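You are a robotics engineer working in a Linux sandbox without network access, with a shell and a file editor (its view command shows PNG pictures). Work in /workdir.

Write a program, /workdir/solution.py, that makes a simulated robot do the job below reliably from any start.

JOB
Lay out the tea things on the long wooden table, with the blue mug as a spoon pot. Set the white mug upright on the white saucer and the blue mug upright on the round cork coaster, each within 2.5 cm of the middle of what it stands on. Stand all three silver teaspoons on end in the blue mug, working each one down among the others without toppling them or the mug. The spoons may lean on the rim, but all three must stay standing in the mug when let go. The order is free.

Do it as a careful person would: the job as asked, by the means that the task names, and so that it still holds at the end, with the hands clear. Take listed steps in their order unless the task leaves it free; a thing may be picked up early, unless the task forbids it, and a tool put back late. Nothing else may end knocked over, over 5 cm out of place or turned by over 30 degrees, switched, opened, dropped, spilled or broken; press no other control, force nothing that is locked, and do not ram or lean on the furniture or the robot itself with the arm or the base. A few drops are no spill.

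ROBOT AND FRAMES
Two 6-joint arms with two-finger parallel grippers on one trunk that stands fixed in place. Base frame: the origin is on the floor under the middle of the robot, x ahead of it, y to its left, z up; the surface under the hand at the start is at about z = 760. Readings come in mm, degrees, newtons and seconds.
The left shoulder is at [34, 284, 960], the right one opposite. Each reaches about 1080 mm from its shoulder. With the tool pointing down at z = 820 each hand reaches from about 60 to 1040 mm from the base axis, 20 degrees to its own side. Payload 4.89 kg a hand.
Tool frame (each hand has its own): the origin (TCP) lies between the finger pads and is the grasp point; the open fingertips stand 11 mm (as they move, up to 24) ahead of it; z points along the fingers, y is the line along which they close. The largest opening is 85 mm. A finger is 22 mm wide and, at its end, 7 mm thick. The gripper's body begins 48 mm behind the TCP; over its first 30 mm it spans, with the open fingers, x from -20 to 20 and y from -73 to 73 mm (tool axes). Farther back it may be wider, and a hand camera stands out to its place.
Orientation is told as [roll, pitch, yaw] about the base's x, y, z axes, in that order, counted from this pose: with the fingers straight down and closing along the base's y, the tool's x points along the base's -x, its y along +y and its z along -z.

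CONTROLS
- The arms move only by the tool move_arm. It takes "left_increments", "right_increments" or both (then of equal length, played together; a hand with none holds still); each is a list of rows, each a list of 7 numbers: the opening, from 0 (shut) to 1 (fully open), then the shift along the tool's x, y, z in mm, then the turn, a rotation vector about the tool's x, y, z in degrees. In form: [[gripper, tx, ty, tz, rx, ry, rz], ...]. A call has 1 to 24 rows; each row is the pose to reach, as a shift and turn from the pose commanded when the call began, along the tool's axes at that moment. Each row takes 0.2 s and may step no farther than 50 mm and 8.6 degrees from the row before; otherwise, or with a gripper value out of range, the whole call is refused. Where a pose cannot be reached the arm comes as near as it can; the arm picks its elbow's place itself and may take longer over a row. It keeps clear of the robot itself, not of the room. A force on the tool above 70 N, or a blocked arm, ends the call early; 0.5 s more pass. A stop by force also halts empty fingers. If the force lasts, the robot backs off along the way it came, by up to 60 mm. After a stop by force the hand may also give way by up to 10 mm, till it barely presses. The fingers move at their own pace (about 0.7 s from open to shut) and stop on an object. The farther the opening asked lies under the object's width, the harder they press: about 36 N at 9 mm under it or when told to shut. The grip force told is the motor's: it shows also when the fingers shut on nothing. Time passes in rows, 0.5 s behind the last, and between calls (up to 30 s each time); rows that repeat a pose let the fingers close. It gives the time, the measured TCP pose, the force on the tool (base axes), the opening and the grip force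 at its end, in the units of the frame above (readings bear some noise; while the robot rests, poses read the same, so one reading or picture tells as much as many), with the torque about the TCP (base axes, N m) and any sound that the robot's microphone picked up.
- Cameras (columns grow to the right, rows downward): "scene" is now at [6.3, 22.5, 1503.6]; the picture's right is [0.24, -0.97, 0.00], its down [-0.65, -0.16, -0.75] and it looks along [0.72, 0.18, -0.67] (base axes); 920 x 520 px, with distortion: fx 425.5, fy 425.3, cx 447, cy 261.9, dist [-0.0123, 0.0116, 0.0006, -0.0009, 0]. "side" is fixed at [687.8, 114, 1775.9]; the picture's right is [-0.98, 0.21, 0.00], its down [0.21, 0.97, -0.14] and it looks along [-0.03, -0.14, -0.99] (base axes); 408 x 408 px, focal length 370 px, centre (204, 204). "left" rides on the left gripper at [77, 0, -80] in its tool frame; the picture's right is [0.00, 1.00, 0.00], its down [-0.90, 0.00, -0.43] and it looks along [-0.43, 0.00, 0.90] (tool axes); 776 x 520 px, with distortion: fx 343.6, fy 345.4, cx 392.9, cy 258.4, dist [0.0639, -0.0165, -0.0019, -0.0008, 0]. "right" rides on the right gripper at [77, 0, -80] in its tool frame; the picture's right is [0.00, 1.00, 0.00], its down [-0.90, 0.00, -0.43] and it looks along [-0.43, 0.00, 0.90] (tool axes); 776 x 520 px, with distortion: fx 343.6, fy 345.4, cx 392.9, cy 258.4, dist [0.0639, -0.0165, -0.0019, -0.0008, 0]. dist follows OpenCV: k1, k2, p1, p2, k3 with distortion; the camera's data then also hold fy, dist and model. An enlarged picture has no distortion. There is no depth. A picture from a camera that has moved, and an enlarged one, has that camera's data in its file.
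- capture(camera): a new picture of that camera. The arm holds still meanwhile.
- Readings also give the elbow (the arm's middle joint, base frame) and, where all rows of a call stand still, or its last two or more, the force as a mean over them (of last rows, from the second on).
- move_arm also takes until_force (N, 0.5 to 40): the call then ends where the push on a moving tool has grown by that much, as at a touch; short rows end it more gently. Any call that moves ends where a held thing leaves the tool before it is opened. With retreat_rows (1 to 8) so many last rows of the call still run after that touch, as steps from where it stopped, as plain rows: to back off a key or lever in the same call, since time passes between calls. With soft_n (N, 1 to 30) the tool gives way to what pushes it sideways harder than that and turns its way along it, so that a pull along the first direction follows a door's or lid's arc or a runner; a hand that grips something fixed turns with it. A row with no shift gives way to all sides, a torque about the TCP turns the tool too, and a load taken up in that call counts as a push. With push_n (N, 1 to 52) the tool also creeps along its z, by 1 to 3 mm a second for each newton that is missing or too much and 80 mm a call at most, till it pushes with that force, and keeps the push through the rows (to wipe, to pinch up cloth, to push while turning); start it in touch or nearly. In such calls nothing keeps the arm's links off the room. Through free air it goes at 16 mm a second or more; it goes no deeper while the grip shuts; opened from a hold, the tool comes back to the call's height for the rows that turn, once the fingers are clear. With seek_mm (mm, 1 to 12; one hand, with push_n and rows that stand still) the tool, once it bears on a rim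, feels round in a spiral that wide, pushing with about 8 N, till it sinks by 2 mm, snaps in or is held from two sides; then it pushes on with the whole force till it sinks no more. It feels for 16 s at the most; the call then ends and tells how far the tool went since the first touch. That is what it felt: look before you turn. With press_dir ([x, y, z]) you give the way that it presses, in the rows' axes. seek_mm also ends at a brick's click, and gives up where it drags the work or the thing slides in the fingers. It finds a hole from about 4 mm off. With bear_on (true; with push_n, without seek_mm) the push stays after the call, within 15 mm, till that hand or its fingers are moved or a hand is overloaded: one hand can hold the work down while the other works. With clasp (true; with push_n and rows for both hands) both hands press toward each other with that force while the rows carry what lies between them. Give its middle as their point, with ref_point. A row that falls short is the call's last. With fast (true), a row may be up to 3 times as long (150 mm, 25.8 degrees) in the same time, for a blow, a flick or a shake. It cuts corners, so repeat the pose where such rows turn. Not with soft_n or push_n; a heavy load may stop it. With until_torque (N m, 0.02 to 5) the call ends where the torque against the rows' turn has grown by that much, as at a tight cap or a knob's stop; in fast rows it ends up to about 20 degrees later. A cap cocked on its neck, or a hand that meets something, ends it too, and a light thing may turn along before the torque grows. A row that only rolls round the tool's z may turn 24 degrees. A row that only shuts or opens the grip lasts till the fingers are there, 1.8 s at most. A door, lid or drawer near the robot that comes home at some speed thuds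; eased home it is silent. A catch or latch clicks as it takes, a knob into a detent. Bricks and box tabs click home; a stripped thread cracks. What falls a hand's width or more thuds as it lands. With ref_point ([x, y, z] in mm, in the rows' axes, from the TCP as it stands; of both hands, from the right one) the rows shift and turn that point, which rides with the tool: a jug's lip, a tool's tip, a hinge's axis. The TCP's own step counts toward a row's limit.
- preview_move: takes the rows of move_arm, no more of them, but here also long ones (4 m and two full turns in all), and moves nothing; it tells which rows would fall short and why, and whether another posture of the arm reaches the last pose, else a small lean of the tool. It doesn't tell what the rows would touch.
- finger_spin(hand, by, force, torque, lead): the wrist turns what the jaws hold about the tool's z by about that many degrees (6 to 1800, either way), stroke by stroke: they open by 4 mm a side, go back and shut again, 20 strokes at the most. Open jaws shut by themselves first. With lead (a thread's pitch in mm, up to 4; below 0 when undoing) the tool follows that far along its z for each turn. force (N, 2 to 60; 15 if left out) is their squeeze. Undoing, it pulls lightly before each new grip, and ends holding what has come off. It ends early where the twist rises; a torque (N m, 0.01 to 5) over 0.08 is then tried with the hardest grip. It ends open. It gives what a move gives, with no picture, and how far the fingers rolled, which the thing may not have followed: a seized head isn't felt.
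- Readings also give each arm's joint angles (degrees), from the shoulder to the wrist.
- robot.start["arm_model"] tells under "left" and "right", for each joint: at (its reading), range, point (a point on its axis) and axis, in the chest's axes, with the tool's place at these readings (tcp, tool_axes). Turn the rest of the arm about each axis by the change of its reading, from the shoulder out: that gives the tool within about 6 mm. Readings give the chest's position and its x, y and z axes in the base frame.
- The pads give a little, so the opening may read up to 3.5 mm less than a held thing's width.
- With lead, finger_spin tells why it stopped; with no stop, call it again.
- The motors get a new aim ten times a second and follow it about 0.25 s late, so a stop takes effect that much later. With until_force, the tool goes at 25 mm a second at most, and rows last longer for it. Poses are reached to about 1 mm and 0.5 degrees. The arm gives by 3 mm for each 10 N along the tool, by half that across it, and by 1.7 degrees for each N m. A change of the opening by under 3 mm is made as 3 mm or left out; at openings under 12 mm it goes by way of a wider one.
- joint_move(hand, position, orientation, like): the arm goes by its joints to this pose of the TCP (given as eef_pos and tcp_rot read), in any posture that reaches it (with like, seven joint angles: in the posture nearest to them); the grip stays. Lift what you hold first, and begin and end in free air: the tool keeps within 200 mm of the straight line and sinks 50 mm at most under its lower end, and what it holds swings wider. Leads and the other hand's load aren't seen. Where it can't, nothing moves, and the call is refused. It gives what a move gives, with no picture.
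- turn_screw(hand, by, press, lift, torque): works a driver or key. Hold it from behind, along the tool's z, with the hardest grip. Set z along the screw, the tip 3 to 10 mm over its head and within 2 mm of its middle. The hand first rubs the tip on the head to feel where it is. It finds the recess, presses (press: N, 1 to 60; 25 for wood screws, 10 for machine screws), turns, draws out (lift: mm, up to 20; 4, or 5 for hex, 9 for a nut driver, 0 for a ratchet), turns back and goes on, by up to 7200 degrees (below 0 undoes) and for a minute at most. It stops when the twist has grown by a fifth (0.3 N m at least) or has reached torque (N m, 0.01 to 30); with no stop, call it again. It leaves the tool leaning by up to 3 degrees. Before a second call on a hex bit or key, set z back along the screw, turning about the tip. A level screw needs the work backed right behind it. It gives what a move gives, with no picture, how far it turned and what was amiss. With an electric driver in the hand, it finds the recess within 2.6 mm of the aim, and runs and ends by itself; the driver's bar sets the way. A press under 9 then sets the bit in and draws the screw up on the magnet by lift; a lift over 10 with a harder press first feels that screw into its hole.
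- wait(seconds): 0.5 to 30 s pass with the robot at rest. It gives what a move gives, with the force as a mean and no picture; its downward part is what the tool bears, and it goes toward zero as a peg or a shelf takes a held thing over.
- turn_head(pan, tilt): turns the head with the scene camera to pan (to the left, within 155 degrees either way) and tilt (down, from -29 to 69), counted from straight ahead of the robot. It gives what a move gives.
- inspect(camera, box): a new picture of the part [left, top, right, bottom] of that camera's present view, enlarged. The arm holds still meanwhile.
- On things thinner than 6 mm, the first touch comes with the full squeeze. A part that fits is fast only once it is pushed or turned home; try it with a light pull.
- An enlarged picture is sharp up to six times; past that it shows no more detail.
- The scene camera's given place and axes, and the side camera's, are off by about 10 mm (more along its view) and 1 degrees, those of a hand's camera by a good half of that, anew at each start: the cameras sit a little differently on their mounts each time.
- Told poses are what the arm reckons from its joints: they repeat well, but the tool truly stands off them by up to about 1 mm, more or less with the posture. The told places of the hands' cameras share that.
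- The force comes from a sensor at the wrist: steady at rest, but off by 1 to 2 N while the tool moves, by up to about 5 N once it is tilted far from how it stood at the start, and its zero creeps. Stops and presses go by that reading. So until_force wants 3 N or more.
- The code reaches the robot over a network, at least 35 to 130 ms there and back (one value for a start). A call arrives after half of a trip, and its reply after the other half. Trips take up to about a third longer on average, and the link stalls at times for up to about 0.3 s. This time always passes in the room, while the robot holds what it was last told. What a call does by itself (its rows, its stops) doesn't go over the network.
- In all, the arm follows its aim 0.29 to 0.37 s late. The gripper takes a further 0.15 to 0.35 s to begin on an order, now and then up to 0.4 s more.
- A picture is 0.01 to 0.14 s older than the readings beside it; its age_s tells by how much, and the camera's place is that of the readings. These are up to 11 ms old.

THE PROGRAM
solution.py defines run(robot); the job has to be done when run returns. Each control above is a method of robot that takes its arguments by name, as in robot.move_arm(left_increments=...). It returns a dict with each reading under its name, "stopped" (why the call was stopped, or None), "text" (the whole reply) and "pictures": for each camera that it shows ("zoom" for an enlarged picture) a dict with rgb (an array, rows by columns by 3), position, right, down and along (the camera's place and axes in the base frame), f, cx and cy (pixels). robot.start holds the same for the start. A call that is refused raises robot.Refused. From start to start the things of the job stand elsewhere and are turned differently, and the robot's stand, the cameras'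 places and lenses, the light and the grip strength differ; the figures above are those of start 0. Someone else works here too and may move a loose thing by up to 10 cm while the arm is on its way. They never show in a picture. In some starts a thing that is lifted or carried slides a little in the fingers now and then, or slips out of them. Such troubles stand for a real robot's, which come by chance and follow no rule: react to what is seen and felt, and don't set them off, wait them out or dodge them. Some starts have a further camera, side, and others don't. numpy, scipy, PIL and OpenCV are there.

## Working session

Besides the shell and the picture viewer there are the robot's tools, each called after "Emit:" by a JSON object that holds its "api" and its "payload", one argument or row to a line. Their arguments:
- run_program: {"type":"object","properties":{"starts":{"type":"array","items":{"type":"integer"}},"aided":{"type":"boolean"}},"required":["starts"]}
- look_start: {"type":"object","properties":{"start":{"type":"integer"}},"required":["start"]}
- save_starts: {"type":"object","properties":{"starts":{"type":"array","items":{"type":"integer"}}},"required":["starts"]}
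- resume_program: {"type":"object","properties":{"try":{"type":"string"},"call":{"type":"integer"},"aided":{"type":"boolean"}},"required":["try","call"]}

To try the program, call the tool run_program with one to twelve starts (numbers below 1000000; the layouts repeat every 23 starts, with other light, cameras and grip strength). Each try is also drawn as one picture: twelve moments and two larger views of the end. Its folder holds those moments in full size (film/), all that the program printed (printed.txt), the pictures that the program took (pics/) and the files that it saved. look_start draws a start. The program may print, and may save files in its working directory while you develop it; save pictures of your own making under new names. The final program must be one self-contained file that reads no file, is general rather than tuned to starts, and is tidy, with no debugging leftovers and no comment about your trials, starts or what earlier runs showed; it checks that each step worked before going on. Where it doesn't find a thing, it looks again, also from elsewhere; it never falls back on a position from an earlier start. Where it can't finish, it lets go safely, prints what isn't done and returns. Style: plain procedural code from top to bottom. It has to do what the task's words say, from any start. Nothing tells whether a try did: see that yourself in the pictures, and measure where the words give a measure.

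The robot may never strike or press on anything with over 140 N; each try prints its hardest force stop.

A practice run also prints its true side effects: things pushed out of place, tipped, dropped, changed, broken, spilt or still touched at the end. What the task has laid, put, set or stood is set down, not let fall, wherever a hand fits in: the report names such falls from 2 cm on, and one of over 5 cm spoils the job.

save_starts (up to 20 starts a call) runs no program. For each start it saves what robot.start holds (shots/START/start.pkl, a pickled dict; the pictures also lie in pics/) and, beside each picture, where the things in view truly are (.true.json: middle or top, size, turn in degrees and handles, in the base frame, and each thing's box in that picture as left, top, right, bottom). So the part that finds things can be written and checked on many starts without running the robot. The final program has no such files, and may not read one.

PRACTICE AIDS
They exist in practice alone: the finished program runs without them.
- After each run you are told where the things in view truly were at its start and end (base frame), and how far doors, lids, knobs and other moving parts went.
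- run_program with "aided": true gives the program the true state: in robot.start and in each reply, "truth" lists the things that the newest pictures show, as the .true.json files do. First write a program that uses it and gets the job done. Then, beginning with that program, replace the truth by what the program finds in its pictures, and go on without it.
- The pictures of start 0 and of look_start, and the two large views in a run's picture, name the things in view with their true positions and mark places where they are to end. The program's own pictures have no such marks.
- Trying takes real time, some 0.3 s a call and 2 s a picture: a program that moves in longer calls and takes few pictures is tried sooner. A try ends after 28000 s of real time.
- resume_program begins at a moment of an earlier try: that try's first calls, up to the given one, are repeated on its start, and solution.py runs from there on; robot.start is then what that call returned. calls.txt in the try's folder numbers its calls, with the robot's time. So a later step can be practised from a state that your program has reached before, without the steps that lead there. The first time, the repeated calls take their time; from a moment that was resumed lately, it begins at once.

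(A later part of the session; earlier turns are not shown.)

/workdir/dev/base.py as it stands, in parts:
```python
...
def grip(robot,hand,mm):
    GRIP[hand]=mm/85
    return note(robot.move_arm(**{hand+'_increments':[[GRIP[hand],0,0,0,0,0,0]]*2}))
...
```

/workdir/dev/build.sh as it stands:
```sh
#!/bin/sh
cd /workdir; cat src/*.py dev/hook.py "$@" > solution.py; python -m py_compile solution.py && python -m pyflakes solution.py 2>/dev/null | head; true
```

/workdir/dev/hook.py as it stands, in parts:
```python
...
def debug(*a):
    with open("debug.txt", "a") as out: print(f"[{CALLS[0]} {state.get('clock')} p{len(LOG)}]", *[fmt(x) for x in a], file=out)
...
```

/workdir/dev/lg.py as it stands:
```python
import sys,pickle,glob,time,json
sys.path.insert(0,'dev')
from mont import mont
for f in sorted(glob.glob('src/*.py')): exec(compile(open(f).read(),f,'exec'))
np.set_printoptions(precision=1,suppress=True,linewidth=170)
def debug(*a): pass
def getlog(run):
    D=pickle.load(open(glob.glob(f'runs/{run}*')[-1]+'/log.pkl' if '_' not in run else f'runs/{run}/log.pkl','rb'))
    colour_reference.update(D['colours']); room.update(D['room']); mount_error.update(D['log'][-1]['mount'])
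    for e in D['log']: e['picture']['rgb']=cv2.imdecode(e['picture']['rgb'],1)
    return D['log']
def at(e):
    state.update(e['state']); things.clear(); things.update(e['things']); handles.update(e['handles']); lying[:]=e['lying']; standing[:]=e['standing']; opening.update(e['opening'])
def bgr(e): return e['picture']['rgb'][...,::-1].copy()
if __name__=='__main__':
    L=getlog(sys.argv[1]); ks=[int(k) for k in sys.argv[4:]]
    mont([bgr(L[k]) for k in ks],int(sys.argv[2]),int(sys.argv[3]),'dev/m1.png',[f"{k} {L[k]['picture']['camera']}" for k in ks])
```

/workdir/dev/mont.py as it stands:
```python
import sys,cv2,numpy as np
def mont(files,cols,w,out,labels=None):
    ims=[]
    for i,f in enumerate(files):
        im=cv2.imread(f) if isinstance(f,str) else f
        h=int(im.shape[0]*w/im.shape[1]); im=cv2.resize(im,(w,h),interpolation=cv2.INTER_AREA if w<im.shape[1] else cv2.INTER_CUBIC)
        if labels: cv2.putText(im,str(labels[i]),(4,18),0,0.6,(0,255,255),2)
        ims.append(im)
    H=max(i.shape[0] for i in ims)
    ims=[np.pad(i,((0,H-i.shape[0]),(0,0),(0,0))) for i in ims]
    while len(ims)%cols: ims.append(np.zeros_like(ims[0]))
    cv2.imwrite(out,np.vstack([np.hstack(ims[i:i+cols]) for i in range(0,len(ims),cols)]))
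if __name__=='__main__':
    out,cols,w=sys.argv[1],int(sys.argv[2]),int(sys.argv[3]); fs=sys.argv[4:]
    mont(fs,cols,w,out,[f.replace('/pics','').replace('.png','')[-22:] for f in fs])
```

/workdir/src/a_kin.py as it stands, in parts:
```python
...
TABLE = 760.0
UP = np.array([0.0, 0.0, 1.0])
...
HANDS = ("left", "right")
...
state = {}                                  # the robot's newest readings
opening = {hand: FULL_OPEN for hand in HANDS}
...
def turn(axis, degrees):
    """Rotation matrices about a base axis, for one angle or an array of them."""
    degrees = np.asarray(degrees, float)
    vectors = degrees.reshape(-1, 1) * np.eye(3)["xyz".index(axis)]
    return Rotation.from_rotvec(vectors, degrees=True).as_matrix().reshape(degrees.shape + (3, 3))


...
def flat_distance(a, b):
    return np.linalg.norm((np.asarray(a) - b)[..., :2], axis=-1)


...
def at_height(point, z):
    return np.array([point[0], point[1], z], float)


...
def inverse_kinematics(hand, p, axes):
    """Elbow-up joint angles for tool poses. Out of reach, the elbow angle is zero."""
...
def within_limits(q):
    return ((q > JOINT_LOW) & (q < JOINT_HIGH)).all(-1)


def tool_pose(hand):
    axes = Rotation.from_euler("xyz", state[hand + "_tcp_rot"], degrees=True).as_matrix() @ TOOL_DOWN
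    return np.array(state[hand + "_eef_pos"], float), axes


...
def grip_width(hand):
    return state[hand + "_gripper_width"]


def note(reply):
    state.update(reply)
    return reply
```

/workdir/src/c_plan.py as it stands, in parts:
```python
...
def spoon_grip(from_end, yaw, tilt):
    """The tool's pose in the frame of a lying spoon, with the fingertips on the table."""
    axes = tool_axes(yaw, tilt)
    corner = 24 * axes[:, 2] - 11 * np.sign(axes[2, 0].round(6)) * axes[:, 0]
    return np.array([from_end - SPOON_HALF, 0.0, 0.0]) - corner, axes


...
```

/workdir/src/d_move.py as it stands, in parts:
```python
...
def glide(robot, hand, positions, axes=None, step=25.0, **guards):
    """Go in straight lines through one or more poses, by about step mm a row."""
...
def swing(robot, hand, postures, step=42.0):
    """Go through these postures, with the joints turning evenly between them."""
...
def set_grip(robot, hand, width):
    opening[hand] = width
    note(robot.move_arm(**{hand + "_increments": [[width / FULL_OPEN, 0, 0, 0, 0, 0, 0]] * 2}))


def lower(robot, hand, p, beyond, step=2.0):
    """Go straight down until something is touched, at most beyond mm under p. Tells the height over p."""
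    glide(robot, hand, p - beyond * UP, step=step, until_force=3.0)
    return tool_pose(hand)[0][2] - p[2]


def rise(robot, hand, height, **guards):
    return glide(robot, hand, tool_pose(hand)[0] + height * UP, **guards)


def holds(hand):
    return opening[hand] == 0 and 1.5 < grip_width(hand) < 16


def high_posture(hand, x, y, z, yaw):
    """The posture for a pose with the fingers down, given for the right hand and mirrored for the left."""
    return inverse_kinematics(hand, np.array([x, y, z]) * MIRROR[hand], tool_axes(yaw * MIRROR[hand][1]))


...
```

```bash
cd /workdir && cat > dev/t9.py <<'E'
__name__='x'
exec(open('dev/lg.py').read())
for r in sys.argv[1:]:
    L=getlog(r); last=None
    for k,e in enumerate(L):
        at(e)
        for h in HANDS:
            if opening[h]==0 and grip_width(h)>1:
                p,A=tool_pose(h)
                for t in e['truth'] or []:
                    if t['name'] in('teaspoon','mug') and 'centre' in t and np.linalg.norm(np.array(t['centre'])-p)<110 and t['foot_top_z'][0]>772:
                        c=(np.array(t['centre'])-p)@A
                        s=f"{r} {h[0]} w{grip_width(h)} {t['name']} c {c} hd {(np.array(t['handles'][0])-p)@A} tilt {t['tilt']} foot {t['foot_top_z'][0]}"
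                        if s!=last: print(k,s)
                        last=s
E
python dev/t9.py 007_start0 008_start{1,2,3,4,5,6,7,8}
```

```text
16 007_start0 r w6.5 mug c [  9.4 -53.4  42.8] hd [  27.7 -103.6   33.8] tilt 1 foot 803.0
17 007_start0 r w6.5 mug c [  9.4 -53.4  42.8] hd [  27.7 -103.6   33.8] tilt 1 foot 802.0
18 007_start0 r w6.5 mug c [  9.5 -53.4  43.8] hd [  26.7 -103.4   33.9] tilt 1 foot 802.0
42 007_start0 r w6.8 mug c [-11.4 -32.5  46.2] hd [-65.  -24.7  48.8] tilt 1 foot 786.0
44 007_start0 r w6.8 mug c [-11.4 -32.5  46.2] hd [-65.  -24.7  48.8] tilt 1 foot 787.0
51 007_start0 l w8.6 teaspoon c [44.9  0.5 17.2] hd [26.3 -0.5 18. ] tilt 76 foot 885.0
59 007_start0 l w8.3 teaspoon c [46.4  0.6 17. ] hd [26.1  0.2 18. ] tilt 75 foot 882.0
60 007_start0 l w8.3 teaspoon c [45.4  0.4 16.8] hd [26.   1.1 17.5] tilt 75 foot 882.0
61 007_start0 l w8.3 teaspoon c [45.4  0.4 16.8] hd [26.1  0.2 18. ] tilt 75 foot 882.0
68 007_start0 l w8.3 teaspoon c [46.2 -0.4 18.1] hd [26.8 -0.2 18.1] tilt 79 foot 884.0
17 008_start1 r w5.9 mug c [-0.  53.6 44.9] hd [ -5.1 107.1  38.5] tilt 2 foot 799.0
18 008_start1 r w5.9 mug c [-0.  53.6 45.9] hd [ -5.1 107.1  38.5] tilt 2 foot 799.0
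19 008_start1 r w5.9 mug c [-0.3 52.6 44.9] hd [ -5.1 107.1  38.5] tilt 2 foot 800.0
25 008_start1 r w6.5 mug c [-12.7  25.5  44.3] hd [-54.8  -8.   39.2] tilt 1 foot 788.0
34 008_start1 l w2.3 teaspoon c [45.7 -3.1 17.5] hd [26.4 -0.6 21.2] tilt 102 foot 885.0
58 008_start1 l w3.2 teaspoon c [-43.5   2.   14.5] hd [-24.8   0.6  16.3] tilt 111 foot 886.0
34 008_start2 r w6.4 mug c [ 16.8 -39.9  44.3] hd [ 69.  -51.9  37.6] tilt 2 foot 800.0
42 008_start2 r w6.4 mug c [19.5 27.5 41.7] hd [64.1  0.5 27.5] tilt 4 foot 782.0
50 008_start2 l w8.4 teaspoon c [43.3  0.3 16.9] hd [23.7  0.6 17.6] tilt 75 foot 887.0
58 008_start2 l w8.4 teaspoon c [44.7  0.6 16.8] hd [25.4  0.4 17.5] tilt 76 foot 883.0
60 008_start2 l w8.4 teaspoon c [44.7  0.6 16.8] hd [25.4  0.4 17.5] tilt 76 foot 882.0
67 008_start2 l w8.4 teaspoon c [44.   0.2 17.2] hd [25.3  0.8 17.3] tilt 76 foot 884.0
68 008_start2 l w8.4 teaspoon c [44.   0.2 17.2] hd [24.3  0.7 17.1] tilt 76 foot 884.0
69 008_start2 l w8.4 teaspoon c [44.   1.1 16.7] hd [25.3  0.8 17.3] tilt 76 foot 884.0
17 008_start3 l w6.5 mug c [-11.5  51.9  50. ] hd [-36.8  98.2  39.6] tilt 5 foot 791.0
26 008_start3 r w6.5 mug c [12.9 26.  45.6] hd [57.9 -5.4 41.8] tilt 1 foot 786.0
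28 008_start3 r w6.5 mug c [12.9 26.  45.6] hd [57.  -5.2 41.7] tilt 1 foot 786.0
52 008_start3 l w3.2 teaspoon c [-41.3   1.8  17.9] hd [-22.5  -0.8  19.3] tilt 101 foot 887.0
59 008_start3 l w8.5 teaspoon c [-42.1   0.7  16.7] hd [-22.7   0.   18.1] tilt 76 foot 885.0
17 008_start4 r w6.1 mug c [-0.8 53.  47.1] hd [ -8.6 106.3  40.5] tilt 2 foot 799.0
18 008_start4 r w6.1 mug c [-1.8 53.2 47.1] hd [ -8.6 106.3  40.5] tilt 2 foot 799.0
19 008_start4 r w6.1 mug c [-1.8 53.2 47.1] hd [ -9.6 106.6  40.5] tilt 2 foot 799.0
46 008_start4 l w6.5 mug c [20.1 39.9 41.5] hd [71.1 53.8 29.1] tilt 1 foot 786.0
54 008_start4 l w8.3 teaspoon c [47.8  0.1 16.9] hd [28.3  0.  17.7] tilt 77 foot 883.0
78 008_start4 l w8.6 teaspoon c [45.5  0.7 15.9] hd [26.4  0.5 17.3] tilt 75 foot 882.0
79 008_start4 l w8.6 teaspoon c [45.8 -0.2 15.4] hd [26.6 -0.3 16.9] tilt 75 foot 882.0
80 008_start4 l w8.6 teaspoon c [45.8 -0.2 15.4] hd [26.6 -0.3 16.9] tilt 75 foot 883.0
17 008_start5 r w6.4 mug c [ 0.8 53.6 45. ] hd [ -2.8 107.   38. ] tilt 1 foot 801.0
26 008_start5 r w7.2 mug c [-25.  -27.3  38.4] hd [-68.4  -3.6  16.9] tilt 0 foot 788.0
28 008_start5 r w7.2 mug c [-25.  -27.3  38.4] hd [-68.2  -2.6  16.9] tilt 0 foot 788.0
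34 008_start5 l w8.4 teaspoon c [43.7 -0.5 17.8] hd [25.2 -0.3 18.2] tilt 77 foot 886.0
59 008_start5 l w3.2 teaspoon c [-44.3   0.1  16.6] hd [-25.5   1.7  18.1] tilt 107 foot 884.0
60 008_start5 l w3.2 teaspoon c [-45.5  -0.5  16.3] hd [-25.5   1.7  18.1] tilt 107 foot 884.0
67 008_start5 l w8.4 teaspoon c [43.5  0.  17.6] hd [23.6 -0.1 18.5] tilt 76 foot 882.0
34 008_start6 r w5.6 mug c [ 5.1 53.3 44.7] hd [ 16.6 105.1  35.9] tilt 1 foot 828.0
43 008_start6 r w7.6 mug c [-27.7 -27.7  34.6] hd [-71.   -5.6  10.2] tilt 1 foot 787.0
44 008_start6 r w7.6 mug c [-28.  -27.7  35.5] hd [-71.   -5.6  10.2] tilt 1 foot 787.0
52 008_start6 l w8.8 teaspoon c [44.4 -0.4 17.9] hd [24.9  0.1 17.9] tilt 77 foot 886.0
60 008_start6 l w8.8 teaspoon c [44.5  1.1 17.9] hd [25.2 -0.1 18.3] tilt 76 foot 884.0
62 008_start6 l w8.8 teaspoon c [44.5  1.1 17.9] hd [25.5  0.7 17.7] tilt 76 foot 884.0
69 008_start6 l w3.2 teaspoon c [-44.2   2.4  19. ] hd [-25.3  -0.   20.1] tilt 80 foot 879.0
16 008_start7 r w6.0 mug c [  9.4 -53.   43.3] hd [  24.1 -104.3   34.4] tilt 1 foot 804.0
17 008_start7 r w6.0 mug c [  9.5 -52.   43.3] hd [  24.1 -103.3   33.4] tilt 1 foot 804.0
18 008_start7 r w6.0 mug c [  9.4 -53.   43.3] hd [  24.1 -103.3   33.4] tilt 1 foot 804.0
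42 008_start7 r w6.8 mug c [-9.3 40.  46.9] hd [-62.5  48.5  50. ] tilt 0 foot 785.0
51 008_start7 l w8.8 teaspoon c [-44.2   0.   17.2] hd [-24.6   0.8  18.3] tilt 78 foot 885.0
58 008_start7 l w8.3 teaspoon c [46.7  0.  17.5] hd [27.3 -0.5 18.8] tilt 74 foot 882.0
67 008_start7 l w8.3 teaspoon c [46.6 -1.3 17.8] hd [26.8 -1.  18.3] tilt 75 foot 883.0
68 008_start7 l w8.3 teaspoon c [46.6 -1.3 17.8] hd [27.8 -1.  18.5] tilt 75 foot 883.0
34 008_start8 l w6.5 mug c [-22.3  41.6  40.2] hd [-71.4  56.6  24. ] tilt 0 foot 804.0
36 008_start8 l w6.5 mug c [-21.7  40.8  40.3] hd [-71.4  56.6  24. ] tilt 0 foot 804.0
42 008_start8 r w5.7 mug c [ 16.  -43.   41.5] hd [ 63.9 -66.   31.8] tilt 1 foot 787.0
43 008_start8 r w5.7 mug c [ 16.7 -42.3  41.5] hd [ 65.3 -65.8  31.7] tilt 1 foot 787.0
44 008_start8 r w5.7 mug c [ 17.4 -42.9  41.5] hd [ 65.3 -65.8  31.7] tilt 1 foot 787.0
50 008_start8 r w8.9 teaspoon c [-42.9  -0.4  17.4] hd [-23.3  -0.4  18.6] tilt 78 foot 887.0
57 008_start8 r w8.9 teaspoon c [46.5 -0.  17.6] hd [26.7 -0.8 18.3] tilt 89 foot 882.0
58 008_start8 r w8.9 teaspoon c [46.5 -0.  17.6] hd [26.7 -0.8 18.3] tilt 89 foot 881.0
59 008_start8 r w8.9 teaspoon c [46.5 -0.  17.6] hd [27.8 -0.4 17.6] tilt 89 foot 881.0
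65 008_start8 r w8.9 teaspoon c [-41.7  -0.7  17. ] hd [-22.4  -0.2  17.5] tilt 90 foot 886.0
```

```bash
cd /workdir
cat > dev/e5.py <<'E'

def spoons_of(r): return [t for t in r["truth"] if t["name"] == "teaspoon"]
def inhand(robot, hand, tag):
    r = robot.capture(camera=hand); p, A = tool_pose(hand)
    t = min(spoons_of(r), key=lambda t: np.linalg.norm(np.array(t["centre"]) - p))
    debug(tag, "w", grip_width(hand), state[hand + "_grip_force"], "c", (np.array(t["centre"]) - p) @ A, "hd", (np.array(t["handles"][0]) - p) @ A, "tilt", t["tilt"], "foot", t["foot_top_z"][0])
def plain_run(robot):
    note(robot.start); hand = "left"
    swing(robot, "right", high_posture("right", 400, -350, 1200, 0))
    for trial in range(9):
        swing(robot, hand, high_posture(hand, 700, -250, 1000, 0))
        sp = [t for t in spoons_of(robot.capture(camera=hand)) if t["foot_top_z"][0] < 763 and t["foot_top_z"][0] > 750 and t["tilt"] < 20]
        sp.sort(key=lambda t: flat_distance(np.array(t["centre"]), np.array([750, 280, 0])))
        t = sp[trial % len(sp)]; c = at_height(t["centre"], TABLE)
        s = (75, 118, 58)[trial % 3]
        for yaw in (0, 180):
            g = spoon_grip(s, yaw, 0); F = turn("z", t["yaw"]); p, A = c + F @ g[0], F @ g[1]
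            q = inverse_kinematics(hand, p + 85 * UP, A)
            if within_limits(q) and abs(q[5]) < 100: break
        if not within_limits(q): continue
        opening[hand] = 42.0 if s > 100 else 26.0
        swing(robot, hand, q)
        t = min(spoons_of(robot.capture(camera=hand)), key=lambda u: flat_distance(np.array(u["centre"]), c))
        if flat_distance(np.array(t["centre"]), c) > 3: continue
        glide(robot, hand, p + 22 * UP, A); lower(robot, hand, p, 8); rise(robot, hand, 1.0); set_grip(robot, hand, 0)
        inhand(robot, hand, f"trial {trial} s {s} gripped")
        p = tool_pose(hand)[0]
        for k, d in enumerate(([0, 0, 35], [-40, 0, 70], [-80, -60, 70], [-80, 40, 70], [-40, 0, 50], [0, 0, 20])):
            glide(robot, hand, p + d, A, step=12); inhand(robot, hand, f"   {k}")
            if not holds(hand) and grip_width(hand) < 2: break
        else: lower(robot, hand, p, 3)
        set_grip(robot, hand, 42.0 if s > 100 else 26.0); rise(robot, hand, 80)
E
sh dev/build.sh dev/e5.py
```

```text
(no output)
```

Emit:
{"api": "run_program", "payload": {
  "starts": [3,4],
  "aided": true
}}

```text
start 3: the program ran to its end; ended at 262 s after 195 calls; force stops 0; side effects: none; picture: runs/009_start3/film.png
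truly, at the start (base frame, mm): mug middle [512.0, -23.0, 807.0], turned -120.0 degrees; saucer top [700.0, -165.0, 766.0], turned -90.0 degrees; mug middle [871.0, -137.0, 807.0], turned 110.0 degrees; coaster top [864.0, 48.0, 766.0], turned 9.0 degrees; teaspoon middle [890.0, 272.0, 767.0], turned -90.0 degrees; mug top [877.0, -154.0, 767.0], turned 110.0 degrees; teaspoon middle [656.0, 167.0, 767.0], turned 15.0 degrees; teaspoon middle [782.0, 294.0, 767.0], turned -177.0 degrees; kettle lid middle [810.0, -346.0, 975.0], turned to -0.0 degrees (shut 0.0, open 82.0); lid middle [540.0, -290.0, 970.0], turned -80.0 degrees; kettle middle [810.0, -374.0, 874.0], turned -90.0 degrees; kettle switch middle [713.0, -398.0, 798.0], turned to 0.0 degrees (shut 0.0, open 14.0); water bottle middle [540.0, -290.0, 866.0], turned -80.0 degrees; saucer middle [700.0, -165.0, 770.0], turned -90.0 degrees; kettle base middle [810.0, -342.0, 771.0], turned -90.0 degrees; grey remote power key middle [589.0, 318.0, 783.0], slid to -0.0 (shut 0.0, open 1.0)
truly, at the end (base frame, mm): mug middle [512.0, -23.0, 807.0], turned -120.0 degrees; saucer top [700.0, -165.0, 766.0], turned -90.0 degrees; mug middle [871.0, -137.0, 807.0], turned 110.0 degrees; coaster top [864.0, 48.0, 766.0], turned 9.0 degrees; teaspoon middle [889.0, 270.0, 767.0], turned -88.0 degrees; mug top [877.0, -154.0, 767.0], turned 110.0 degrees; teaspoon middle [654.0, 166.0, 767.0], turned 15.0 degrees; teaspoon middle [794.0, 296.0, 767.0], turned -180.0 degrees; grey remote plus key middle [590.0, 283.0, 783.0], slid to -0.0 (shut 0.0, open 1.0); grey remote minus key middle [570.0, 282.0, 783.0], slid to -0.0 (shut 0.0, open 1.0); grey remote control middle [570.0, 300.0, 771.0], turned -87.0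 degrees; grey remote turbo key middle [551.0, 299.0, 783.0], slid to -0.0 (shut 0.0, open 1.0); grey remote power key middle [589.0, 318.0, 783.0], slid to -0.0 (shut 0.0, open 1.0); grey remote fan key middle [569.0, 317.0, 783.0], slid to -0.0 (shut 0.0, open 1.0); tea bag middle [750.0, 31.0, 768.0]; tea bag tray middle [750.0, 0.0, 770.0], turned -92.0 degrees
truly, parts that move: kettle lid turns from 0 (shut) to 82 (open) degrees: -0 at the start, -0 to -0 on the way, -0 at the end; kettle switch turns from 0 (shut) to 14 (open) degrees: 0 at the start, 0 to 0 on the way, 0 at the end; grey remote power key slides from 0 (shut) to 1 (open) mm: -0 at the start, -0 to -0 on the way, -0 at the end; grey remote mode key slides from 0 (shut) to 1 (open) mm: -0 at the start, -0 to -0 on the way, -0 at the end; grey remote plus key slides from 0 (shut) to 1 (open) mm: -0 at the start, -0 to -0 on the way, -0 at the end; grey remote fan key slides from 0 (shut) to 1 (open) mm: -0 at the start, -0 to -0 on the way, -0 at the end; grey remote swing key slides from 0 (shut) to 1 (open) mm: -0 at the start, -0 to -0 on the way, -0 at the end; grey remote minus key slides from 0 (shut) to 1 (open) mm: -0 at the start, -0 to -0 on the way, -0 at the end

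start 4: the program ran to its end; ended at 248 s after 197 calls; force stops 0; side effects: none; picture: runs/009_start4/film.png
truly, at the start (base frame, mm): mug middle [453.0, 69.0, 807.0], turned -120.0 degrees; saucer top [700.0, -165.0, 766.0], turned -90.0 degrees; mug middle [878.0, -143.0, 807.0], turned 110.0 degrees; coaster top [872.0, 105.0, 766.0], turned -13.0 degrees; teaspoon middle [870.0, 263.0, 767.0], turned -124.0 degrees; mug top [884.0, -160.0, 767.0], turned 110.0 degrees; teaspoon middle [717.0, 210.0, 767.0], turned -79.0 degrees; teaspoon middle [780.0, 272.0, 767.0], turned -90.0 degrees; kettle lid middle [810.0, -346.0, 975.0], turned to -0.0 degrees (shut 0.0, open 82.0); lid middle [540.0, -290.0, 970.0], turned -80.0 degrees; kettle middle [810.0, -374.0, 874.0], turned -90.0 degrees; water bottle middle [540.0, -290.0, 866.0], turned -80.0 degrees; kettle switch middle [713.0, -398.0, 798.0], turned to 0.0 degrees (shut 0.0, open 14.0); saucer middle [700.0, -165.0, 770.0], turned -90.0 degrees; kettle base middle [810.0, -342.0, 771.0], turned -90.0 degrees; tumbler middle [540.0, -160.0, 806.0], turned -90.0 degrees
truly, at the end (base frame, mm): mug middle [453.0, 69.0, 807.0], turned -120.0 degrees; saucer top [700.0, -165.0, 766.0], turned -90.0 degrees; mug middle [878.0, -143.0, 807.0], turned 110.0 degrees; coaster top [872.0, 105.0, 766.0], turned -13.0 degrees; teaspoon middle [870.0, 261.0, 767.0], turned -125.0 degrees; mug top [884.0, -160.0, 767.0], turned 110.0 degrees; teaspoon middle [718.0, 210.0, 767.0], turned -80.0 degrees; teaspoon middle [784.0, 295.0, 767.0], turned -93.0 degrees; coaster middle [872.0, 105.0, 763.0], turned -13.0 degrees; air conditioner switch rocker middle [350.0, -565.0,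 1103.0], turned to 7.0 degrees (shut -7.0, open 7.0); lid middle [540.0, -290.0, 970.0], turned -80.0 degrees; tea bag middle [750.0, 31.0, 768.0]; grey remote plus key middle [590.0, 283.0, 783.0], slid to -0.0 (shut 0.0, open 1.0); tea bag tray middle [750.0, 0.0, 770.0], turned -92.0 degrees; grey remote minus key middle [570.0, 282.0, 783.0], slid to -0.0 (shut 0.0, open 1.0); grey remote control middle [570.0, 300.0, 771.0], turned -87.0 degrees
truly, parts that move: kettle lid turns from 0 (shut) to 82 (open) degrees: -0 at the start, -0 to -0 on the way, -0 at the end; kettle switch turns from 0 (shut) to 14 (open) degrees: 0 at the start, 0 to 0 on the way, 0 at the end; grey remote plus key slides from 0 (shut) to 1 (open) mm: -0 at the start, -0 to -0 on the way, -0 at the end; grey remote mode key slides from 0 (shut) to 1 (open) mm: -0 at the start, -0 to -0 on the way, -0 at the end; grey remote minus key slides from 0 (shut) to 1 (open) mm: -0 at the start, -0 to -0 on the way, -0 at the end; grey remote power key slides from 0 (shut) to 1 (open) mm: -0 at the start, -0 to -0 on the way, -0 at the end; grey remote swing key slides from 0 (shut) to 1 (open) mm: -0 at the start, -0 to -0 on the way, -0 at the end; grey remote light key slides from 0 (shut) to 1 (open) mm: -0 at the start, -0 to -0 on the way, -0 at the end
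```

```bash
cd /workdir && cut -c1-150 runs/009_start3/debug.txt; cut -c1-150 runs/009_start4/debug.txt
```

```text
[10 14.3 p3] trial 0 s 75 gripped w 6.00 29.80 c [-5.1 -0.6 17.1] hd [-24.2   0.3  17.1] tilt 4 foot 759.00
[12 15.8 p4]    0 w 6.00 30.30 c [-5.  -0.4 16.6] hd [-24.   -0.4  17.6] tilt 3 foot 795.00
[14 17.8 p5]    1 w 6.00 30.20 c [-5.3 -0.5 17.4] hd [-24.4  -0.5  17.3] tilt 3 foot 828.00
[16 19.9 p6]    2 w 6.00 30.20 c [-5.4 -0.1 17.5] hd [-24.5  -0.1  17.5] tilt 4 foot 829.00
[18 22.6 p7]    3 w 6.00 29.90 c [-7.8  0.1 17.2] hd [-26.9   0.1  16.3] tilt 5 foot 824.00
[20 24.6 p8]    4 w 6.00 30.30 c [-7.5 -0.4 17.1] hd [-27.6   0.6  17.2] tilt 5 foot 804.00
[22 26.6 p9]    5 w 6.00 30.00 c [-8.3  0.3 17.9] hd [-27.3   0.2  16.9] tilt 5 foot 775.00
[34 47.2 p12] trial 1 s 118 gripped w 28.50 31.30 c [48.5  0.8 16. ] hd [67.5 -0.2 16. ] tilt 1 foot 760.00
[36 48.8 p13]    0 w 28.50 31.70 c [48.8 -0.2 16.1] hd [67.8 -0.2 16.1] tilt 1 foot 794.00
[38 50.8 p14]    1 w 28.50 31.80 c [48.3 -0.  15.7] hd [68.3 -0.  16.7] tilt 1 foot 831.00
[40 53.1 p15]    2 w 28.50 31.60 c [48.2  0.3 15.5] hd [68.2  0.4 16.5] tilt 1 foot 829.00
[42 55.9 p16]    3 w 28.50 32.00 c [48.8  0.6 16.3] hd [67.8 -0.3 16.3] tilt 1 foot 830.00
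[44 58.1 p17]    4 w 28.50 31.70 c [48.8  0.5 15.8] hd [67.8  0.5 16.8] tilt 1 foot 809.00
[46 60.0 p18]    5 w 28.50 31.70 c [48.8  0.4 16.4] hd [67.8  0.3 16.4] tilt 1 foot 780.00
[58 79.4 p21] trial 2 s 58 gripped w 7.20 31.30 c [-12.   -0.6  17.4] hd [ 7.6 -0.6 17.4] tilt 0 foot 760.00
[60 81.0 p22]    0 w 7.20 31.60 c [-12.2  -0.5  16.8] hd [ 7.5 -0.4 16.8] tilt 0 foot 794.00
[62 83.1 p23]    1 w 7.20 31.70 c [-11.9  -0.3  16.6] hd [ 7.7 -0.3 17.7] tilt 1 foot 830.00
[64 85.4 p24]    2 w 7.20 31.60 c [-11.9  -0.1  16.7] hd [ 7.8  0.  17.7] tilt 0 foot 830.00
[66 88.2 p25]    3 w 7.20 31.40 c [-12.1  -0.2  17.5] hd [ 7.5 -0.  17.5] tilt 1 foot 830.00
[68 90.3 p26]    4 w 7.20 31.20 c [-11.8   0.1  17.3] hd [ 6.9 -0.2 17.3] tilt 0 foot 810.00
[70 92.3 p27]    5 w 7.20 31.50 c [-12.5  -0.2  17.2] hd [ 7.1 -0.1 17.2] tilt 1 foot 780.00
[82 110.3 p30] trial 3 s 75 gripped w 6.00 30.20 c [-5.  -0.2 17.5] hd [-24.   -0.2  17.5] tilt 4 foot 759.00
[83 110.3 p30] STOP stopped in row 3 (left hand): the held thing left the tool; the commanded pose is now the measured one
[84 112.0 p31]    0 w 0.00 25.20 c [-13.1  -0.5  52. ] hd [-33.1  -1.6  52.1] tilt 13 foot 757.00
[95 128.6 p34] trial 4 s 118 gripped w 28.50 32.00 c [48.1  0.7 16.1] hd [67.1  0.8 16.1] tilt 5 foot 759.00
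[96 128.6 p34] STOP stopped in row 3 (left hand): the held thing left the tool; the commanded pose is now the measured one
[97 130.2 p35]    0 w 0.00 24.40 c [45.3 -0.8 50.6] hd [65.3 -0.9 50.6] tilt 5 foot 759.00
[108 146.9 p38] trial 5 s 58 gripped w 7.20 31.10 c [-11.7  -0.4  17.3] hd [ 8.  -0.7 17.3] tilt 1 foot 760.00
[110 148.4 p39]    0 w 7.20 31.70 c [-12.1  -0.3  17.4] hd [ 7.5 -0.6 17.4] tilt 1 foot 795.00
[112 150.4 p40]    1 w 7.20 31.60 c [-11.5  -0.3  16.7] hd [ 8.1 -0.5 16.7] tilt 1 foot 830.00
[114 152.7 p41]    2 w 7.20 31.20 c [-11.9  -0.3  17.5] hd [ 7.7 -0.5 17.5] tilt 1 foot 830.00
[116 155.5 p42]    3 w 7.20 31.10 c [-9.8  0.2 19.1] hd [ 9.8  0.1 18.1] tilt 4 foot 823.00
[118 157.4 p43]    4 w 7.20 30.60 c [-9.9 -0.2 18.9] hd [ 9.7 -0.5 17.9] tilt 5 foot 803.00
[120 159.3 p44]    5 w 7.20 31.20 c [-9.5 -0.1 18.3] hd [ 9.1 -0.5 18.1] tilt 4 foot 775.00
[132 177.3 p47] trial 6 s 75 gripped w 6.50 30.00 c [-4.9  0.4 17.3] hd [-24.9  -0.1  17.3] tilt 3 foot 759.00
[134 178.9 p48]    0 w 6.50 30.20 c [-5.   0.7 17. ] hd [-25.    0.3  17. ] tilt 3 foot 794.00
[136 180.8 p49]    1 w 6.50 29.90 c [-5.2  0.8 17. ] hd [-25.2   0.4  16.9] tilt 4 foot 829.00
[138 183.0 p50]    2 w 6.50 29.70 c [-4.9  0.1 16.9] hd [-24.9  -0.2  18. ] tilt 3 foot 830.00
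[140 185.8 p51]    3 w 6.50 29.90 c [-4.6  0.6 17.2] hd [-24.6   0.3  17.2] tilt 3 foot 829.00
[142 187.7 p52]    4 w 6.50 30.20 c [-5.3  0.6 16.9] hd [-24.3   0.3  17.9] tilt 3 foot 809.00
[144 189.7 p53]    5 w 6.50 29.70 c [-5.2 -0.4 17.4] hd [-24.2   0.2  17.4] tilt 3 foot 779.00
[156 210.1 p56] trial 7 s 118 gripped w 28.50 31.50 c [48.2  0.1 15.8] hd [68.2  0.  15.7] tilt 1 foot 760.00
[158 211.7 p57]    0 w 28.50 31.80 c [48.1  0.6 15.8] hd [68.1  0.5 15.8] tilt 1 foot 794.00
[160 213.6 p58]    1 w 28.50 32.00 c [47.7 -0.5 18. ] hd [67.7 -1.4 19. ] tilt 3 foot 825.00
[162 216.0 p59]    2 w 28.50 31.90 c [48.3 -0.6 17.4] hd [67.3 -0.7 19.3] tilt 3 foot 825.00
[164 218.8 p60]    3 w 28.50 31.60 c [48.  -1.3 17.9] hd [67.  -2.3 19.9] tilt 5 foot 822.00
[166 220.7 p61]    4 w 28.50 31.60 c [47.5 -0.9 18.6] hd [67.5 -1.8 20.5] tilt 5 foot 801.00
[168 222.7 p62]    5 w 28.50 31.80 c [47.5 -0.7 19. ] hd [67.5 -1.8 20. ] tilt 4 foot 773.00
[180 242.4 p65] trial 8 s 58 gripped w 7.20 31.30 c [-11.6  -0.2  17.5] hd [ 8.  -0.3 17.4] tilt 4 foot 759.00
[182 244.0 p66]    0 w 7.20 31.30 c [-10.8   0.2  17.2] hd [ 8.8 -0.1 17.2] tilt 4 foot 793.00
[184 245.9 p67]    1 w 7.20 31.70 c [-10.7  -0.1  16.9] hd [ 7.9 -0.6 16.9] tilt 4 foot 828.00
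[186 248.3 p68]    2 w 7.20 31.10 c [-11.1  -0.5  17.2] hd [ 8.5 -0.7 18.2] tilt 4 foot 829.00
[188 251.4 p69]    3 w 7.20 30.80 c [-11.3  -0.5  17. ] hd [ 8.3 -0.8 17. ] tilt 4 foot 829.00
[190 253.4 p70]    4 w 7.20 31.30 c [-11.6   0.2  17.2] hd [ 8.  -0.1 17.1] tilt 4 foot 809.00
[192 255.3 p71]    5 w 7.20 31.20 c [-10.8   0.2  17. ] hd [ 7.9 -0.1 17. ] tilt 4 foot 778.00
[195 262.0 p71] end 318.10
[10 14.5 p3] trial 0 s 75 gripped w 6.10 32.20 c [ 5.   0.2 17.9] hd [24.   0.1 17.8] tilt 3 foot 759.00
[12 15.9 p4]    0 w 6.10 1.20 c [17.6 -0.6 44.7] hd [36.7 -0.6 41.7] tilt 9 foot 757.00
[13 15.9 p4] STOP stopped in row 1 (left hand): the held thing left the tool; the commanded pose is now the measured one
[14 16.7 p5]    1 w 0.00 25.60 c [18.7  6.5 57.7] hd [38.7  6.5 57.7] tilt 0 foot 760.00
[25 33.3 p8] trial 1 s 118 gripped w 28.40 33.90 c [48.2  0.2 17. ] hd [67.6  0.  17. ] tilt 1 foot 760.00
[27 34.5 p9]    0 w 28.40 34.00 c [47.7  1.8 19.2] hd [67.9  2.6 20.2] tilt 4 foot 788.00
[29 36.3 p10]    1 w 28.40 33.70 c [48.5  1.4 18.7] hd [67.7  2.  20.7] tilt 4 foot 823.00
[31 38.2 p11]    2 w 28.40 33.80 c [48.1  1.4 18.5] hd [67.3  2.2 20.3] tilt 4 foot 822.00
[33 40.7 p12]    3 w 28.40 34.40 c [48.6  1.2 18.8] hd [67.8  2.  20.8] tilt 4 foot 823.00
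[35 42.6 p13]    4 w 28.40 33.60 c [48.4  2.1 18.9] hd [67.6  2.7 20.9] tilt 4 foot 803.00
[37 44.3 p14]    5 w 28.40 33.70 c [48.1  1.9 18.7] hd [67.5  1.6 20.7] tilt 4 foot 773.00
[49 62.7 p17] trial 2 s 58 gripped w 7.20 33.20 c [11.8  0.5 17.9] hd [-7.6  0.4 17.9] tilt 0 foot 760.00
[51 64.0 p18]    0 w 7.20 33.60 c [11.7  0.3 17.3] hd [-7.7  0.2 18.3] tilt 0 foot 794.00
[53 65.7 p19]    1 w 7.20 33.70 c [11.9 -0.1 18.4] hd [-7.   0.5 18.4] tilt 0 foot 830.00
[55 67.8 p20]    2 w 7.20 33.40 c [12.4  0.2 17.3] hd [-7.  -0.1 17.3] tilt 1 foot 829.00
[57 70.3 p21]    3 w 7.20 33.30 c [11.4  0.1 17.7] hd [-7.4  0.8 17.7] tilt 1 foot 830.00
[59 72.1 p22]    4 w 7.20 33.70 c [12.4 -0.  18. ] hd [-7.  -0.1 18. ] tilt 0 foot 810.00
[61 73.8 p23]    5 w 7.20 33.90 c [11.9 -0.  17.5] hd [-6.9  0.7 18.5] tilt 0 foot 779.00
[73 92.6 p26] trial 3 s 75 gripped w 6.10 31.80 c [ 4.6 -0.5 18. ] hd [24.6 -0.5 17.9] tilt 2 foot 759.00
[75 93.9 p27]    0 w 6.10 31.60 c [ 4.8 -0.1 17.3] hd [24.8 -0.1 17.4] tilt 3 foot 793.00
[77 95.6 p28]    1 w 6.10 32.00 c [ 5.1 -0.4 17.9] hd [25.1 -0.4 17.8] tilt 2 foot 829.00
[79 97.7 p29]    2 w 6.10 31.80 c [ 4.8 -0.3 17.5] hd [24.8 -0.3 18.4] tilt 2 foot 830.00
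[81 100.3 p30]    3 w 6.10 32.10 c [ 5.3 -0.2 17.9] hd [25.3 -0.2 18. ] tilt 2 foot 829.00
[83 102.2 p31]    4 w 6.10 32.20 c [ 5.4 -0.2 17.1] hd [24.4 -0.2 17.2] tilt 2 foot 808.00
[85 103.9 p32]    5 w 6.10 32.10 c [ 5.3  0.2 18.3] hd [25.3  0.2 18.2] tilt 1 foot 779.00
[97 123.5 p35] trial 4 s 118 gripped w 28.40 33.80 c [47.8 -0.4 16.9] hd [67.  -0.5 17.1] tilt 5 foot 759.00
[99 124.8 p36]    0 w 28.40 33.40 c [47.5 -0.4 17.1] hd [66.8 -0.5 16.9] tilt 5 foot 792.00
[101 126.5 p37]    1 w 28.40 33.70 c [48.2 -0.2 17.7] hd [67.4 -0.2 17.7] tilt 5 foot 828.00
[103 128.4 p38]    2 w 28.40 33.50 c [47.2  0.1 17.3] hd [66.6 -0.7 17.2] tilt 5 foot 828.00
[105 130.9 p39]    3 w 28.40 33.30 c [47.9 -0.8 16.7] hd [67.1 -0.8 16.9] tilt 5 foot 828.00
[107 132.8 p40]    4 w 28.40 33.80 c [47.8 -0.5 17.1] hd [67.1 -0.5 17.1] tilt 5 foot 808.00
[109 134.5 p41]    5 w 28.40 34.20 c [47.5 -0.2 16.8] hd [66.8 -0.1 17.8] tilt 5 foot 778.00
[121 153.0 p44] trial 5 s 58 gripped w 7.20 33.20 c [12.7  0.1 17.8] hd [-6.7 -0.1 17.9] tilt 0 foot 760.00
[123 154.3 p45]    0 w 7.20 34.10 c [12.6  1.1 17.8] hd [-6.8  0.9 17.7] tilt 1 foot 794.00
[125 156.0 p46]    1 w 7.20 34.00 c [12.9  0.3 17.4] hd [-6.5  0.2 17.4] tilt 0 foot 830.00
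[127 158.1 p47]    2 w 7.20 33.70 c [13.1  0.7 17.1] hd [-6.3  0.6 18.1] tilt 0 foot 830.00
[129 160.6 p48]    3 w 7.20 34.00 c [12.8  0.2 17.4] hd [-6.6 -0.1 18.4] tilt 0 foot 830.00
[131 162.5 p49]    4 w 7.20 34.10 c [13.2  0.4 18.2] hd [-6.2  0.2 18.2] tilt 0 foot 810.00
[133 164.2 p50]    5 w 7.20 33.00 c [13.1  0.  17.9] hd [-6.3 -0.1 17.9] tilt 0 foot 779.00
[145 183.3 p53] trial 6 s 75 gripped w 6.10 32.10 c [ 5.3 -0.1 17.8] hd [25.3 -0.4 17.7] tilt 1 foot 760.00
[146 183.3 p53] STOP stopped in row 3 (left hand): the held thing left the tool; the commanded pose is now the measured one
[147 184.9 p54]    0 w 0.00 27.70 c [13.   3.6 52.4] hd [33.   4.2 52.5] tilt 13 foot 757.00
[158 201.9 p57] trial 7 s 118 gripped w 28.40 34.00 c [47.5  0.3 16.8] hd [66.7  0.6 16.8] tilt 5 foot 759.00
[160 203.2 p58]    0 w 28.40 34.00 c [47.6 -0.2 16.6] hd [66.9  0.1 16.6] tilt 5 foot 794.00
[162 204.9 p59]    1 w 28.40 33.20 c [47.8 -0.1 16.2] hd [67.1  0.2 17.2] tilt 5 foot 828.00
[164 206.8 p60]    2 w 28.40 33.70 c [47.8  0.1 16.7] hd [67.   0.5 16.7] tilt 5 foot 829.00
[166 209.3 p61]    3 w 28.40 33.70 c [48.3  0.1 16.8] hd [67.6  0.4 16.8] tilt 5 foot 829.00
[168 211.0 p62]    4 w 28.40 34.00 c [47.7  0.7 17.2] hd [67.1  0.  17.2] tilt 6 foot 809.00
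[170 212.7 p63]    5 w 28.40 33.50 c [47.7  0.5 16.7] hd [67.   0.9 16.7] tilt 6 foot 778.00
[182 231.2 p66] trial 8 s 58 gripped w 7.20 33.60 c [12.   0.5 17.7] hd [-7.4  0.7 17.7] tilt 1 foot 760.00
[184 232.5 p67]    0 w 7.20 33.30 c [11.8  0.4 16.9] hd [-6.7 -0.1 17.9] tilt 1 foot 794.00
[186 234.2 p68]    1 w 7.20 33.20 c [12.6  0.2 17.6] hd [-6.8  0.4 17.6] tilt 0 foot 831.00
[188 236.3 p69]    2 w 7.20 33.30 c [12.9  0.4 17.6] hd [-7.1 -0.2 17.6] tilt 2 foot 828.00
[190 238.8 p70]    3 w 7.20 33.60 c [12.3  0.8 18.3] hd [-7.7  0.1 18.3] tilt 3 foot 827.00
[192 240.5 p71]    4 w 7.20 33.50 c [12.5  0.3 18.5] hd [-6.9  0.5 18.6] tilt 3 foot 808.00
[194 242.2 p72]    5 w 7.20 33.70 c [11.9 -0.4 18.1] hd [-7.5 -0.2 18.1] tilt 2 foot 777.00
[197 248.5 p72] end 289.84
```

```bash
cd /workdir
cat > dev/e6.py <<'E'

def spoons_of(r): return [t for t in r["truth"] if t["name"] == "teaspoon"]
def inhand(robot, hand, tag):
    r = robot.capture(camera=hand); p, A = tool_pose(hand)
    t = min(spoons_of(r), key=lambda t: np.linalg.norm(np.array(t["centre"]) - p))
    debug(tag, "w", grip_width(hand), state[hand + "_grip_force"], "c", (np.array(t["centre"]) - p) @ A, "hd", (np.array(t["handles"][0]) - p) @ A, "tilt", t["tilt"], "foot", t["foot_top_z"][0])
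def plain_run(robot):
    note(robot.start); hand = "left"
    swing(robot, "right", high_posture("right", 400, -350, 1200, 0))
    swing(robot, hand, high_posture(hand, 700, -250, 1000, 0))
    c = np.array([750, 280, 0])
    for trial, s in enumerate((22, 30, 34, 37, 40, 43, 46, 50, 54, 62, 66, 70, 80, 86, 92)):
        t = min(spoons_of(robot.capture(camera=hand)), key=lambda u: flat_distance(np.array(u["centre"]), c)); c = at_height(t["centre"], TABLE)
        for yaw in (0, 180):
            g = spoon_grip(s, yaw, 0); F = turn("z", t["yaw"]); p, A = c + F @ g[0], F @ g[1]
            q = inverse_kinematics(hand, p + 85 * UP, A)
            if within_limits(q) and abs(q[5]) < 100: break
        opening[hand] = 26.0
        if trial == 0:
            swing(robot, hand, q)
            t = min(spoons_of(robot.capture(camera=hand)), key=lambda u: flat_distance(np.array(u["centre"]), c)); c = at_height(t["centre"], TABLE)
            F = turn("z", t["yaw"]); p, A = c + F @ g[0], F @ g[1]
        glide(robot, hand, p + 22 * UP, A); lower(robot, hand, p, 8); rise(robot, hand, 1.0); set_grip(robot, hand, 0)
        inhand(robot, hand, f"s {s} gripped")
        if s in (43, 62):
            robot.inspect(camera=hand, box=[290, 330, 500, 520])
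        set_grip(robot, hand, 26.0); rise(robot, hand, 22)
E
sh dev/build.sh dev/e6.py
```

```text
(no output)
```

Emit:
{"api": "run_program", "payload": {
  "starts": [2],
  "aided": true
}}

```text
start 2: the program ran to its end; ended at 152 s after 126 calls; force stops 0; side effects: none; picture: runs/010_start2/film.png
truly, at the start (base frame, mm): mug middle [534.0, -72.0, 807.0], turned -120.0 degrees; saucer top [700.0, -215.0, 766.0], turned -90.0 degrees; mug middle [889.0, -217.0, 807.0], turned 110.0 degrees; coaster top [920.0, -8.0, 766.0], turned 113.0 degrees; teaspoon middle [890.0, 222.0, 767.0], turned -90.0 degrees; mug top [895.0, -234.0, 767.0], turned 110.0 degrees; teaspoon middle [659.0, 98.0, 767.0], turned -170.0 degrees; teaspoon middle [804.0, 241.0, 767.0], turned -111.0 degrees; lid middle [540.0, -340.0, 970.0], turned -80.0 degrees; grey remote plus key middle [590.0, 233.0, 783.0], slid to -0.0 (shut 0.0, open 1.0); grey remote mode key middle [590.0, 251.0, 783.0], slid to -0.0 (shut 0.0, open 1.0); grey remote power key middle [589.0, 268.0, 783.0], slid to -0.0 (shut 0.0, open 1.0); grey remote minus key middle [570.0, 232.0, 783.0], slid to -0.0 (shut 0.0, open 1.0); water bottle middle [540.0, -340.0, 866.0], turned -80.0 degrees; grey remote swing key middle [570.0, 250.0, 783.0], slid to -0.0 (shut 0.0, open 1.0); grey remote fan key middle [569.0, 267.0, 783.0], slid to -0.0 (shut 0.0, open 1.0)
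truly, at the end (base frame, mm): mug middle [534.0, -72.0, 807.0], turned -120.0 degrees; saucer top [700.0, -215.0, 766.0], turned -90.0 degrees; mug middle [889.0, -217.0, 807.0], turned 110.0 degrees; coaster top [920.0, -8.0, 766.0], turned 113.0 degrees; teaspoon middle [890.0, 222.0, 767.0], turned -90.0 degrees; mug top [895.0, -234.0, 767.0], turned 110.0 degrees; teaspoon middle [659.0, 98.0, 767.0], turned -170.0 degrees; teaspoon middle [771.0, 256.0, 767.0], turned -166.0 degrees; grey remote mode key middle [590.0, 251.0, 783.0], slid to -0.0 (shut 0.0, open 1.0); grey remote plus key middle [590.0, 233.0, 783.0], slid to -0.0 (shut 0.0, open 1.0); grey remote control middle [570.0, 250.0, 771.0], turned -87.0 degrees; grey remote swing key middle [570.0, 250.0, 783.0], slid to -0.0 (shut 0.0, open 1.0); grey remote minus key middle [570.0, 232.0, 783.0], slid to -0.0 (shut 0.0, open 1.0); triple-a battery middle [613.0, 373.0, 769.0], turned -92.0 degrees; grey remote light key middle [551.0, 231.0, 783.0], slid to -0.0 (shut 0.0, open 1.0); triple-a battery middle [610.0, 398.0, 769.0], turned -86.0 degrees
truly, parts that move: grey remote plus key slides from 0 (shut) to 1 (open) mm: -0 at the start, -0 to -0 on the way, -0 at the end; grey remote mode key slides from 0 (shut) to 1 (open) mm: -0 at the start, -0 to -0 on the way, -0 at the end; grey remote power key slides from 0 (shut) to 1 (open) mm: -0 at the start, -0 to -0 on the way, -0 at the end; grey remote minus key slides from 0 (shut) to 1 (open) mm: -0 at the start, -0 to -0 on the way, -0 at the end; grey remote swing key slides from 0 (shut) to 1 (open) mm: -0 at the start, -0 to -0 on the way, -0 at the end; grey remote fan key slides from 0 (shut) to 1 (open) mm: -0 at the start, -0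 to -0 on the way, -0 at the end; grey remote light key slides from 0 (shut) to 1 (open) mm: -0 at the start, -0 to -0 on the way, -0 at the end; grey remote turbo key slides from 0 (shut) to 1 (open) mm: -0 at the start, -0 to -0 on the way, -0 at the end
```

```bash
cd /workdir && cut -c1-150 runs/010_start2/debug.txt; ls runs/010_start2/pics | head -40
```

```text
[10 12.9 p3] s 22 gripped w 8.40 40.10 c [48.5  0.5 17.1] hd [29.1  0.5 17.2] tilt 2 foot 759.00
[18 22.5 p5] s 30 gripped w 2.40 35.50 c [39.4  2.6 14.6] hd [21.3  0.1 16.7] tilt 87 foot 749.00
[26 33.0 p7] s 34 gripped w 2.80 35.40 c [35.8  2.8 15.6] hd [16.2  0.4 16.6] tilt 86 foot 750.00
[34 43.6 p9] s 37 gripped w 8.40 41.10 c [32.6 -0.  18. ] hd [13.2  0.2 17.9] tilt 14 foot 756.00
[42 53.4 p11] s 40 gripped w 8.40 40.80 c [29.2  0.4 17.9] hd [10.9 -0.5 17.8] tilt 14 foot 756.00
[50 62.9 p13] s 43 gripped w 8.00 40.40 c [27.4  0.4 17.9] hd [ 8.1 -0.3 17.9] tilt 14 foot 756.00
[59 72.7 p16] s 46 gripped w 8.00 41.40 c [24.4 -0.1 18. ] hd [ 5.2 -0.2 18. ] tilt 13 foot 756.00
[67 82.5 p18] s 50 gripped w 7.60 40.80 c [20.1  0.4 18.2] hd [ 0.4 -0.3 18.2] tilt 13 foot 756.00
[75 92.2 p20] s 54 gripped w 7.60 40.10 c [15.6  0.  17.8] hd [-4.1 -0.  17.8] tilt 13 foot 756.00
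[83 101.7 p22] s 62 gripped w 7.20 39.80 c [ 8.7 -0.2 18.1] hd [-10.6  -0.4  18.1] tilt 13 foot 757.00
[92 111.2 p25] s 66 gripped w 6.80 39.50 c [ 3.5  0.9 17.9] hd [-15.5   0.3  17.9] tilt 13 foot 757.00
[100 120.8 p27] s 70 gripped w 6.40 39.20 c [ 1.   0.4 18. ] hd [-19.    0.3  18. ] tilt 7 foot 758.00
[108 130.3 p29] s 80 gripped w 6.00 38.30 c [-10.3  -0.1  17.9] hd [-29.3   0.5  17.9] tilt 8 foot 758.00
[116 139.8 p31] s 86 gripped w 6.80 39.40 c [-14.    0.3  18. ] hd [-32.6   0.4  18. ] tilt 8 foot 758.00
[124 149.4 p33] s 92 gripped w 6.40 39.20 c [-13.1   0.9  18. ] hd [-32.7   0.9  18. ] tilt 10 foot 757.00
[126 151.9 p33] end 155.33
000_left.json
000_left.png
000_right.json
000_right.png
000_scene.json
000_scene.png
000_side.json
000_side.png
003_left.json
003_left.png
006_left.json
006_left.png
012_left.json
012_left.png
015_left.json
015_left.png
022_left.json
022_left.png
025_left.json
025_left.png
031_left.json
031_left.png
035_left.json
035_left.png
041_left.json
041_left.png
045_left.json
045_left.png
051_left.json
051_left.png
054_left.json
054_left.png
061_left.json
061_left.png
062_zoom.json
062_zoom.png
065_left.json
065_left.png
071_left.json
071_left.png
```

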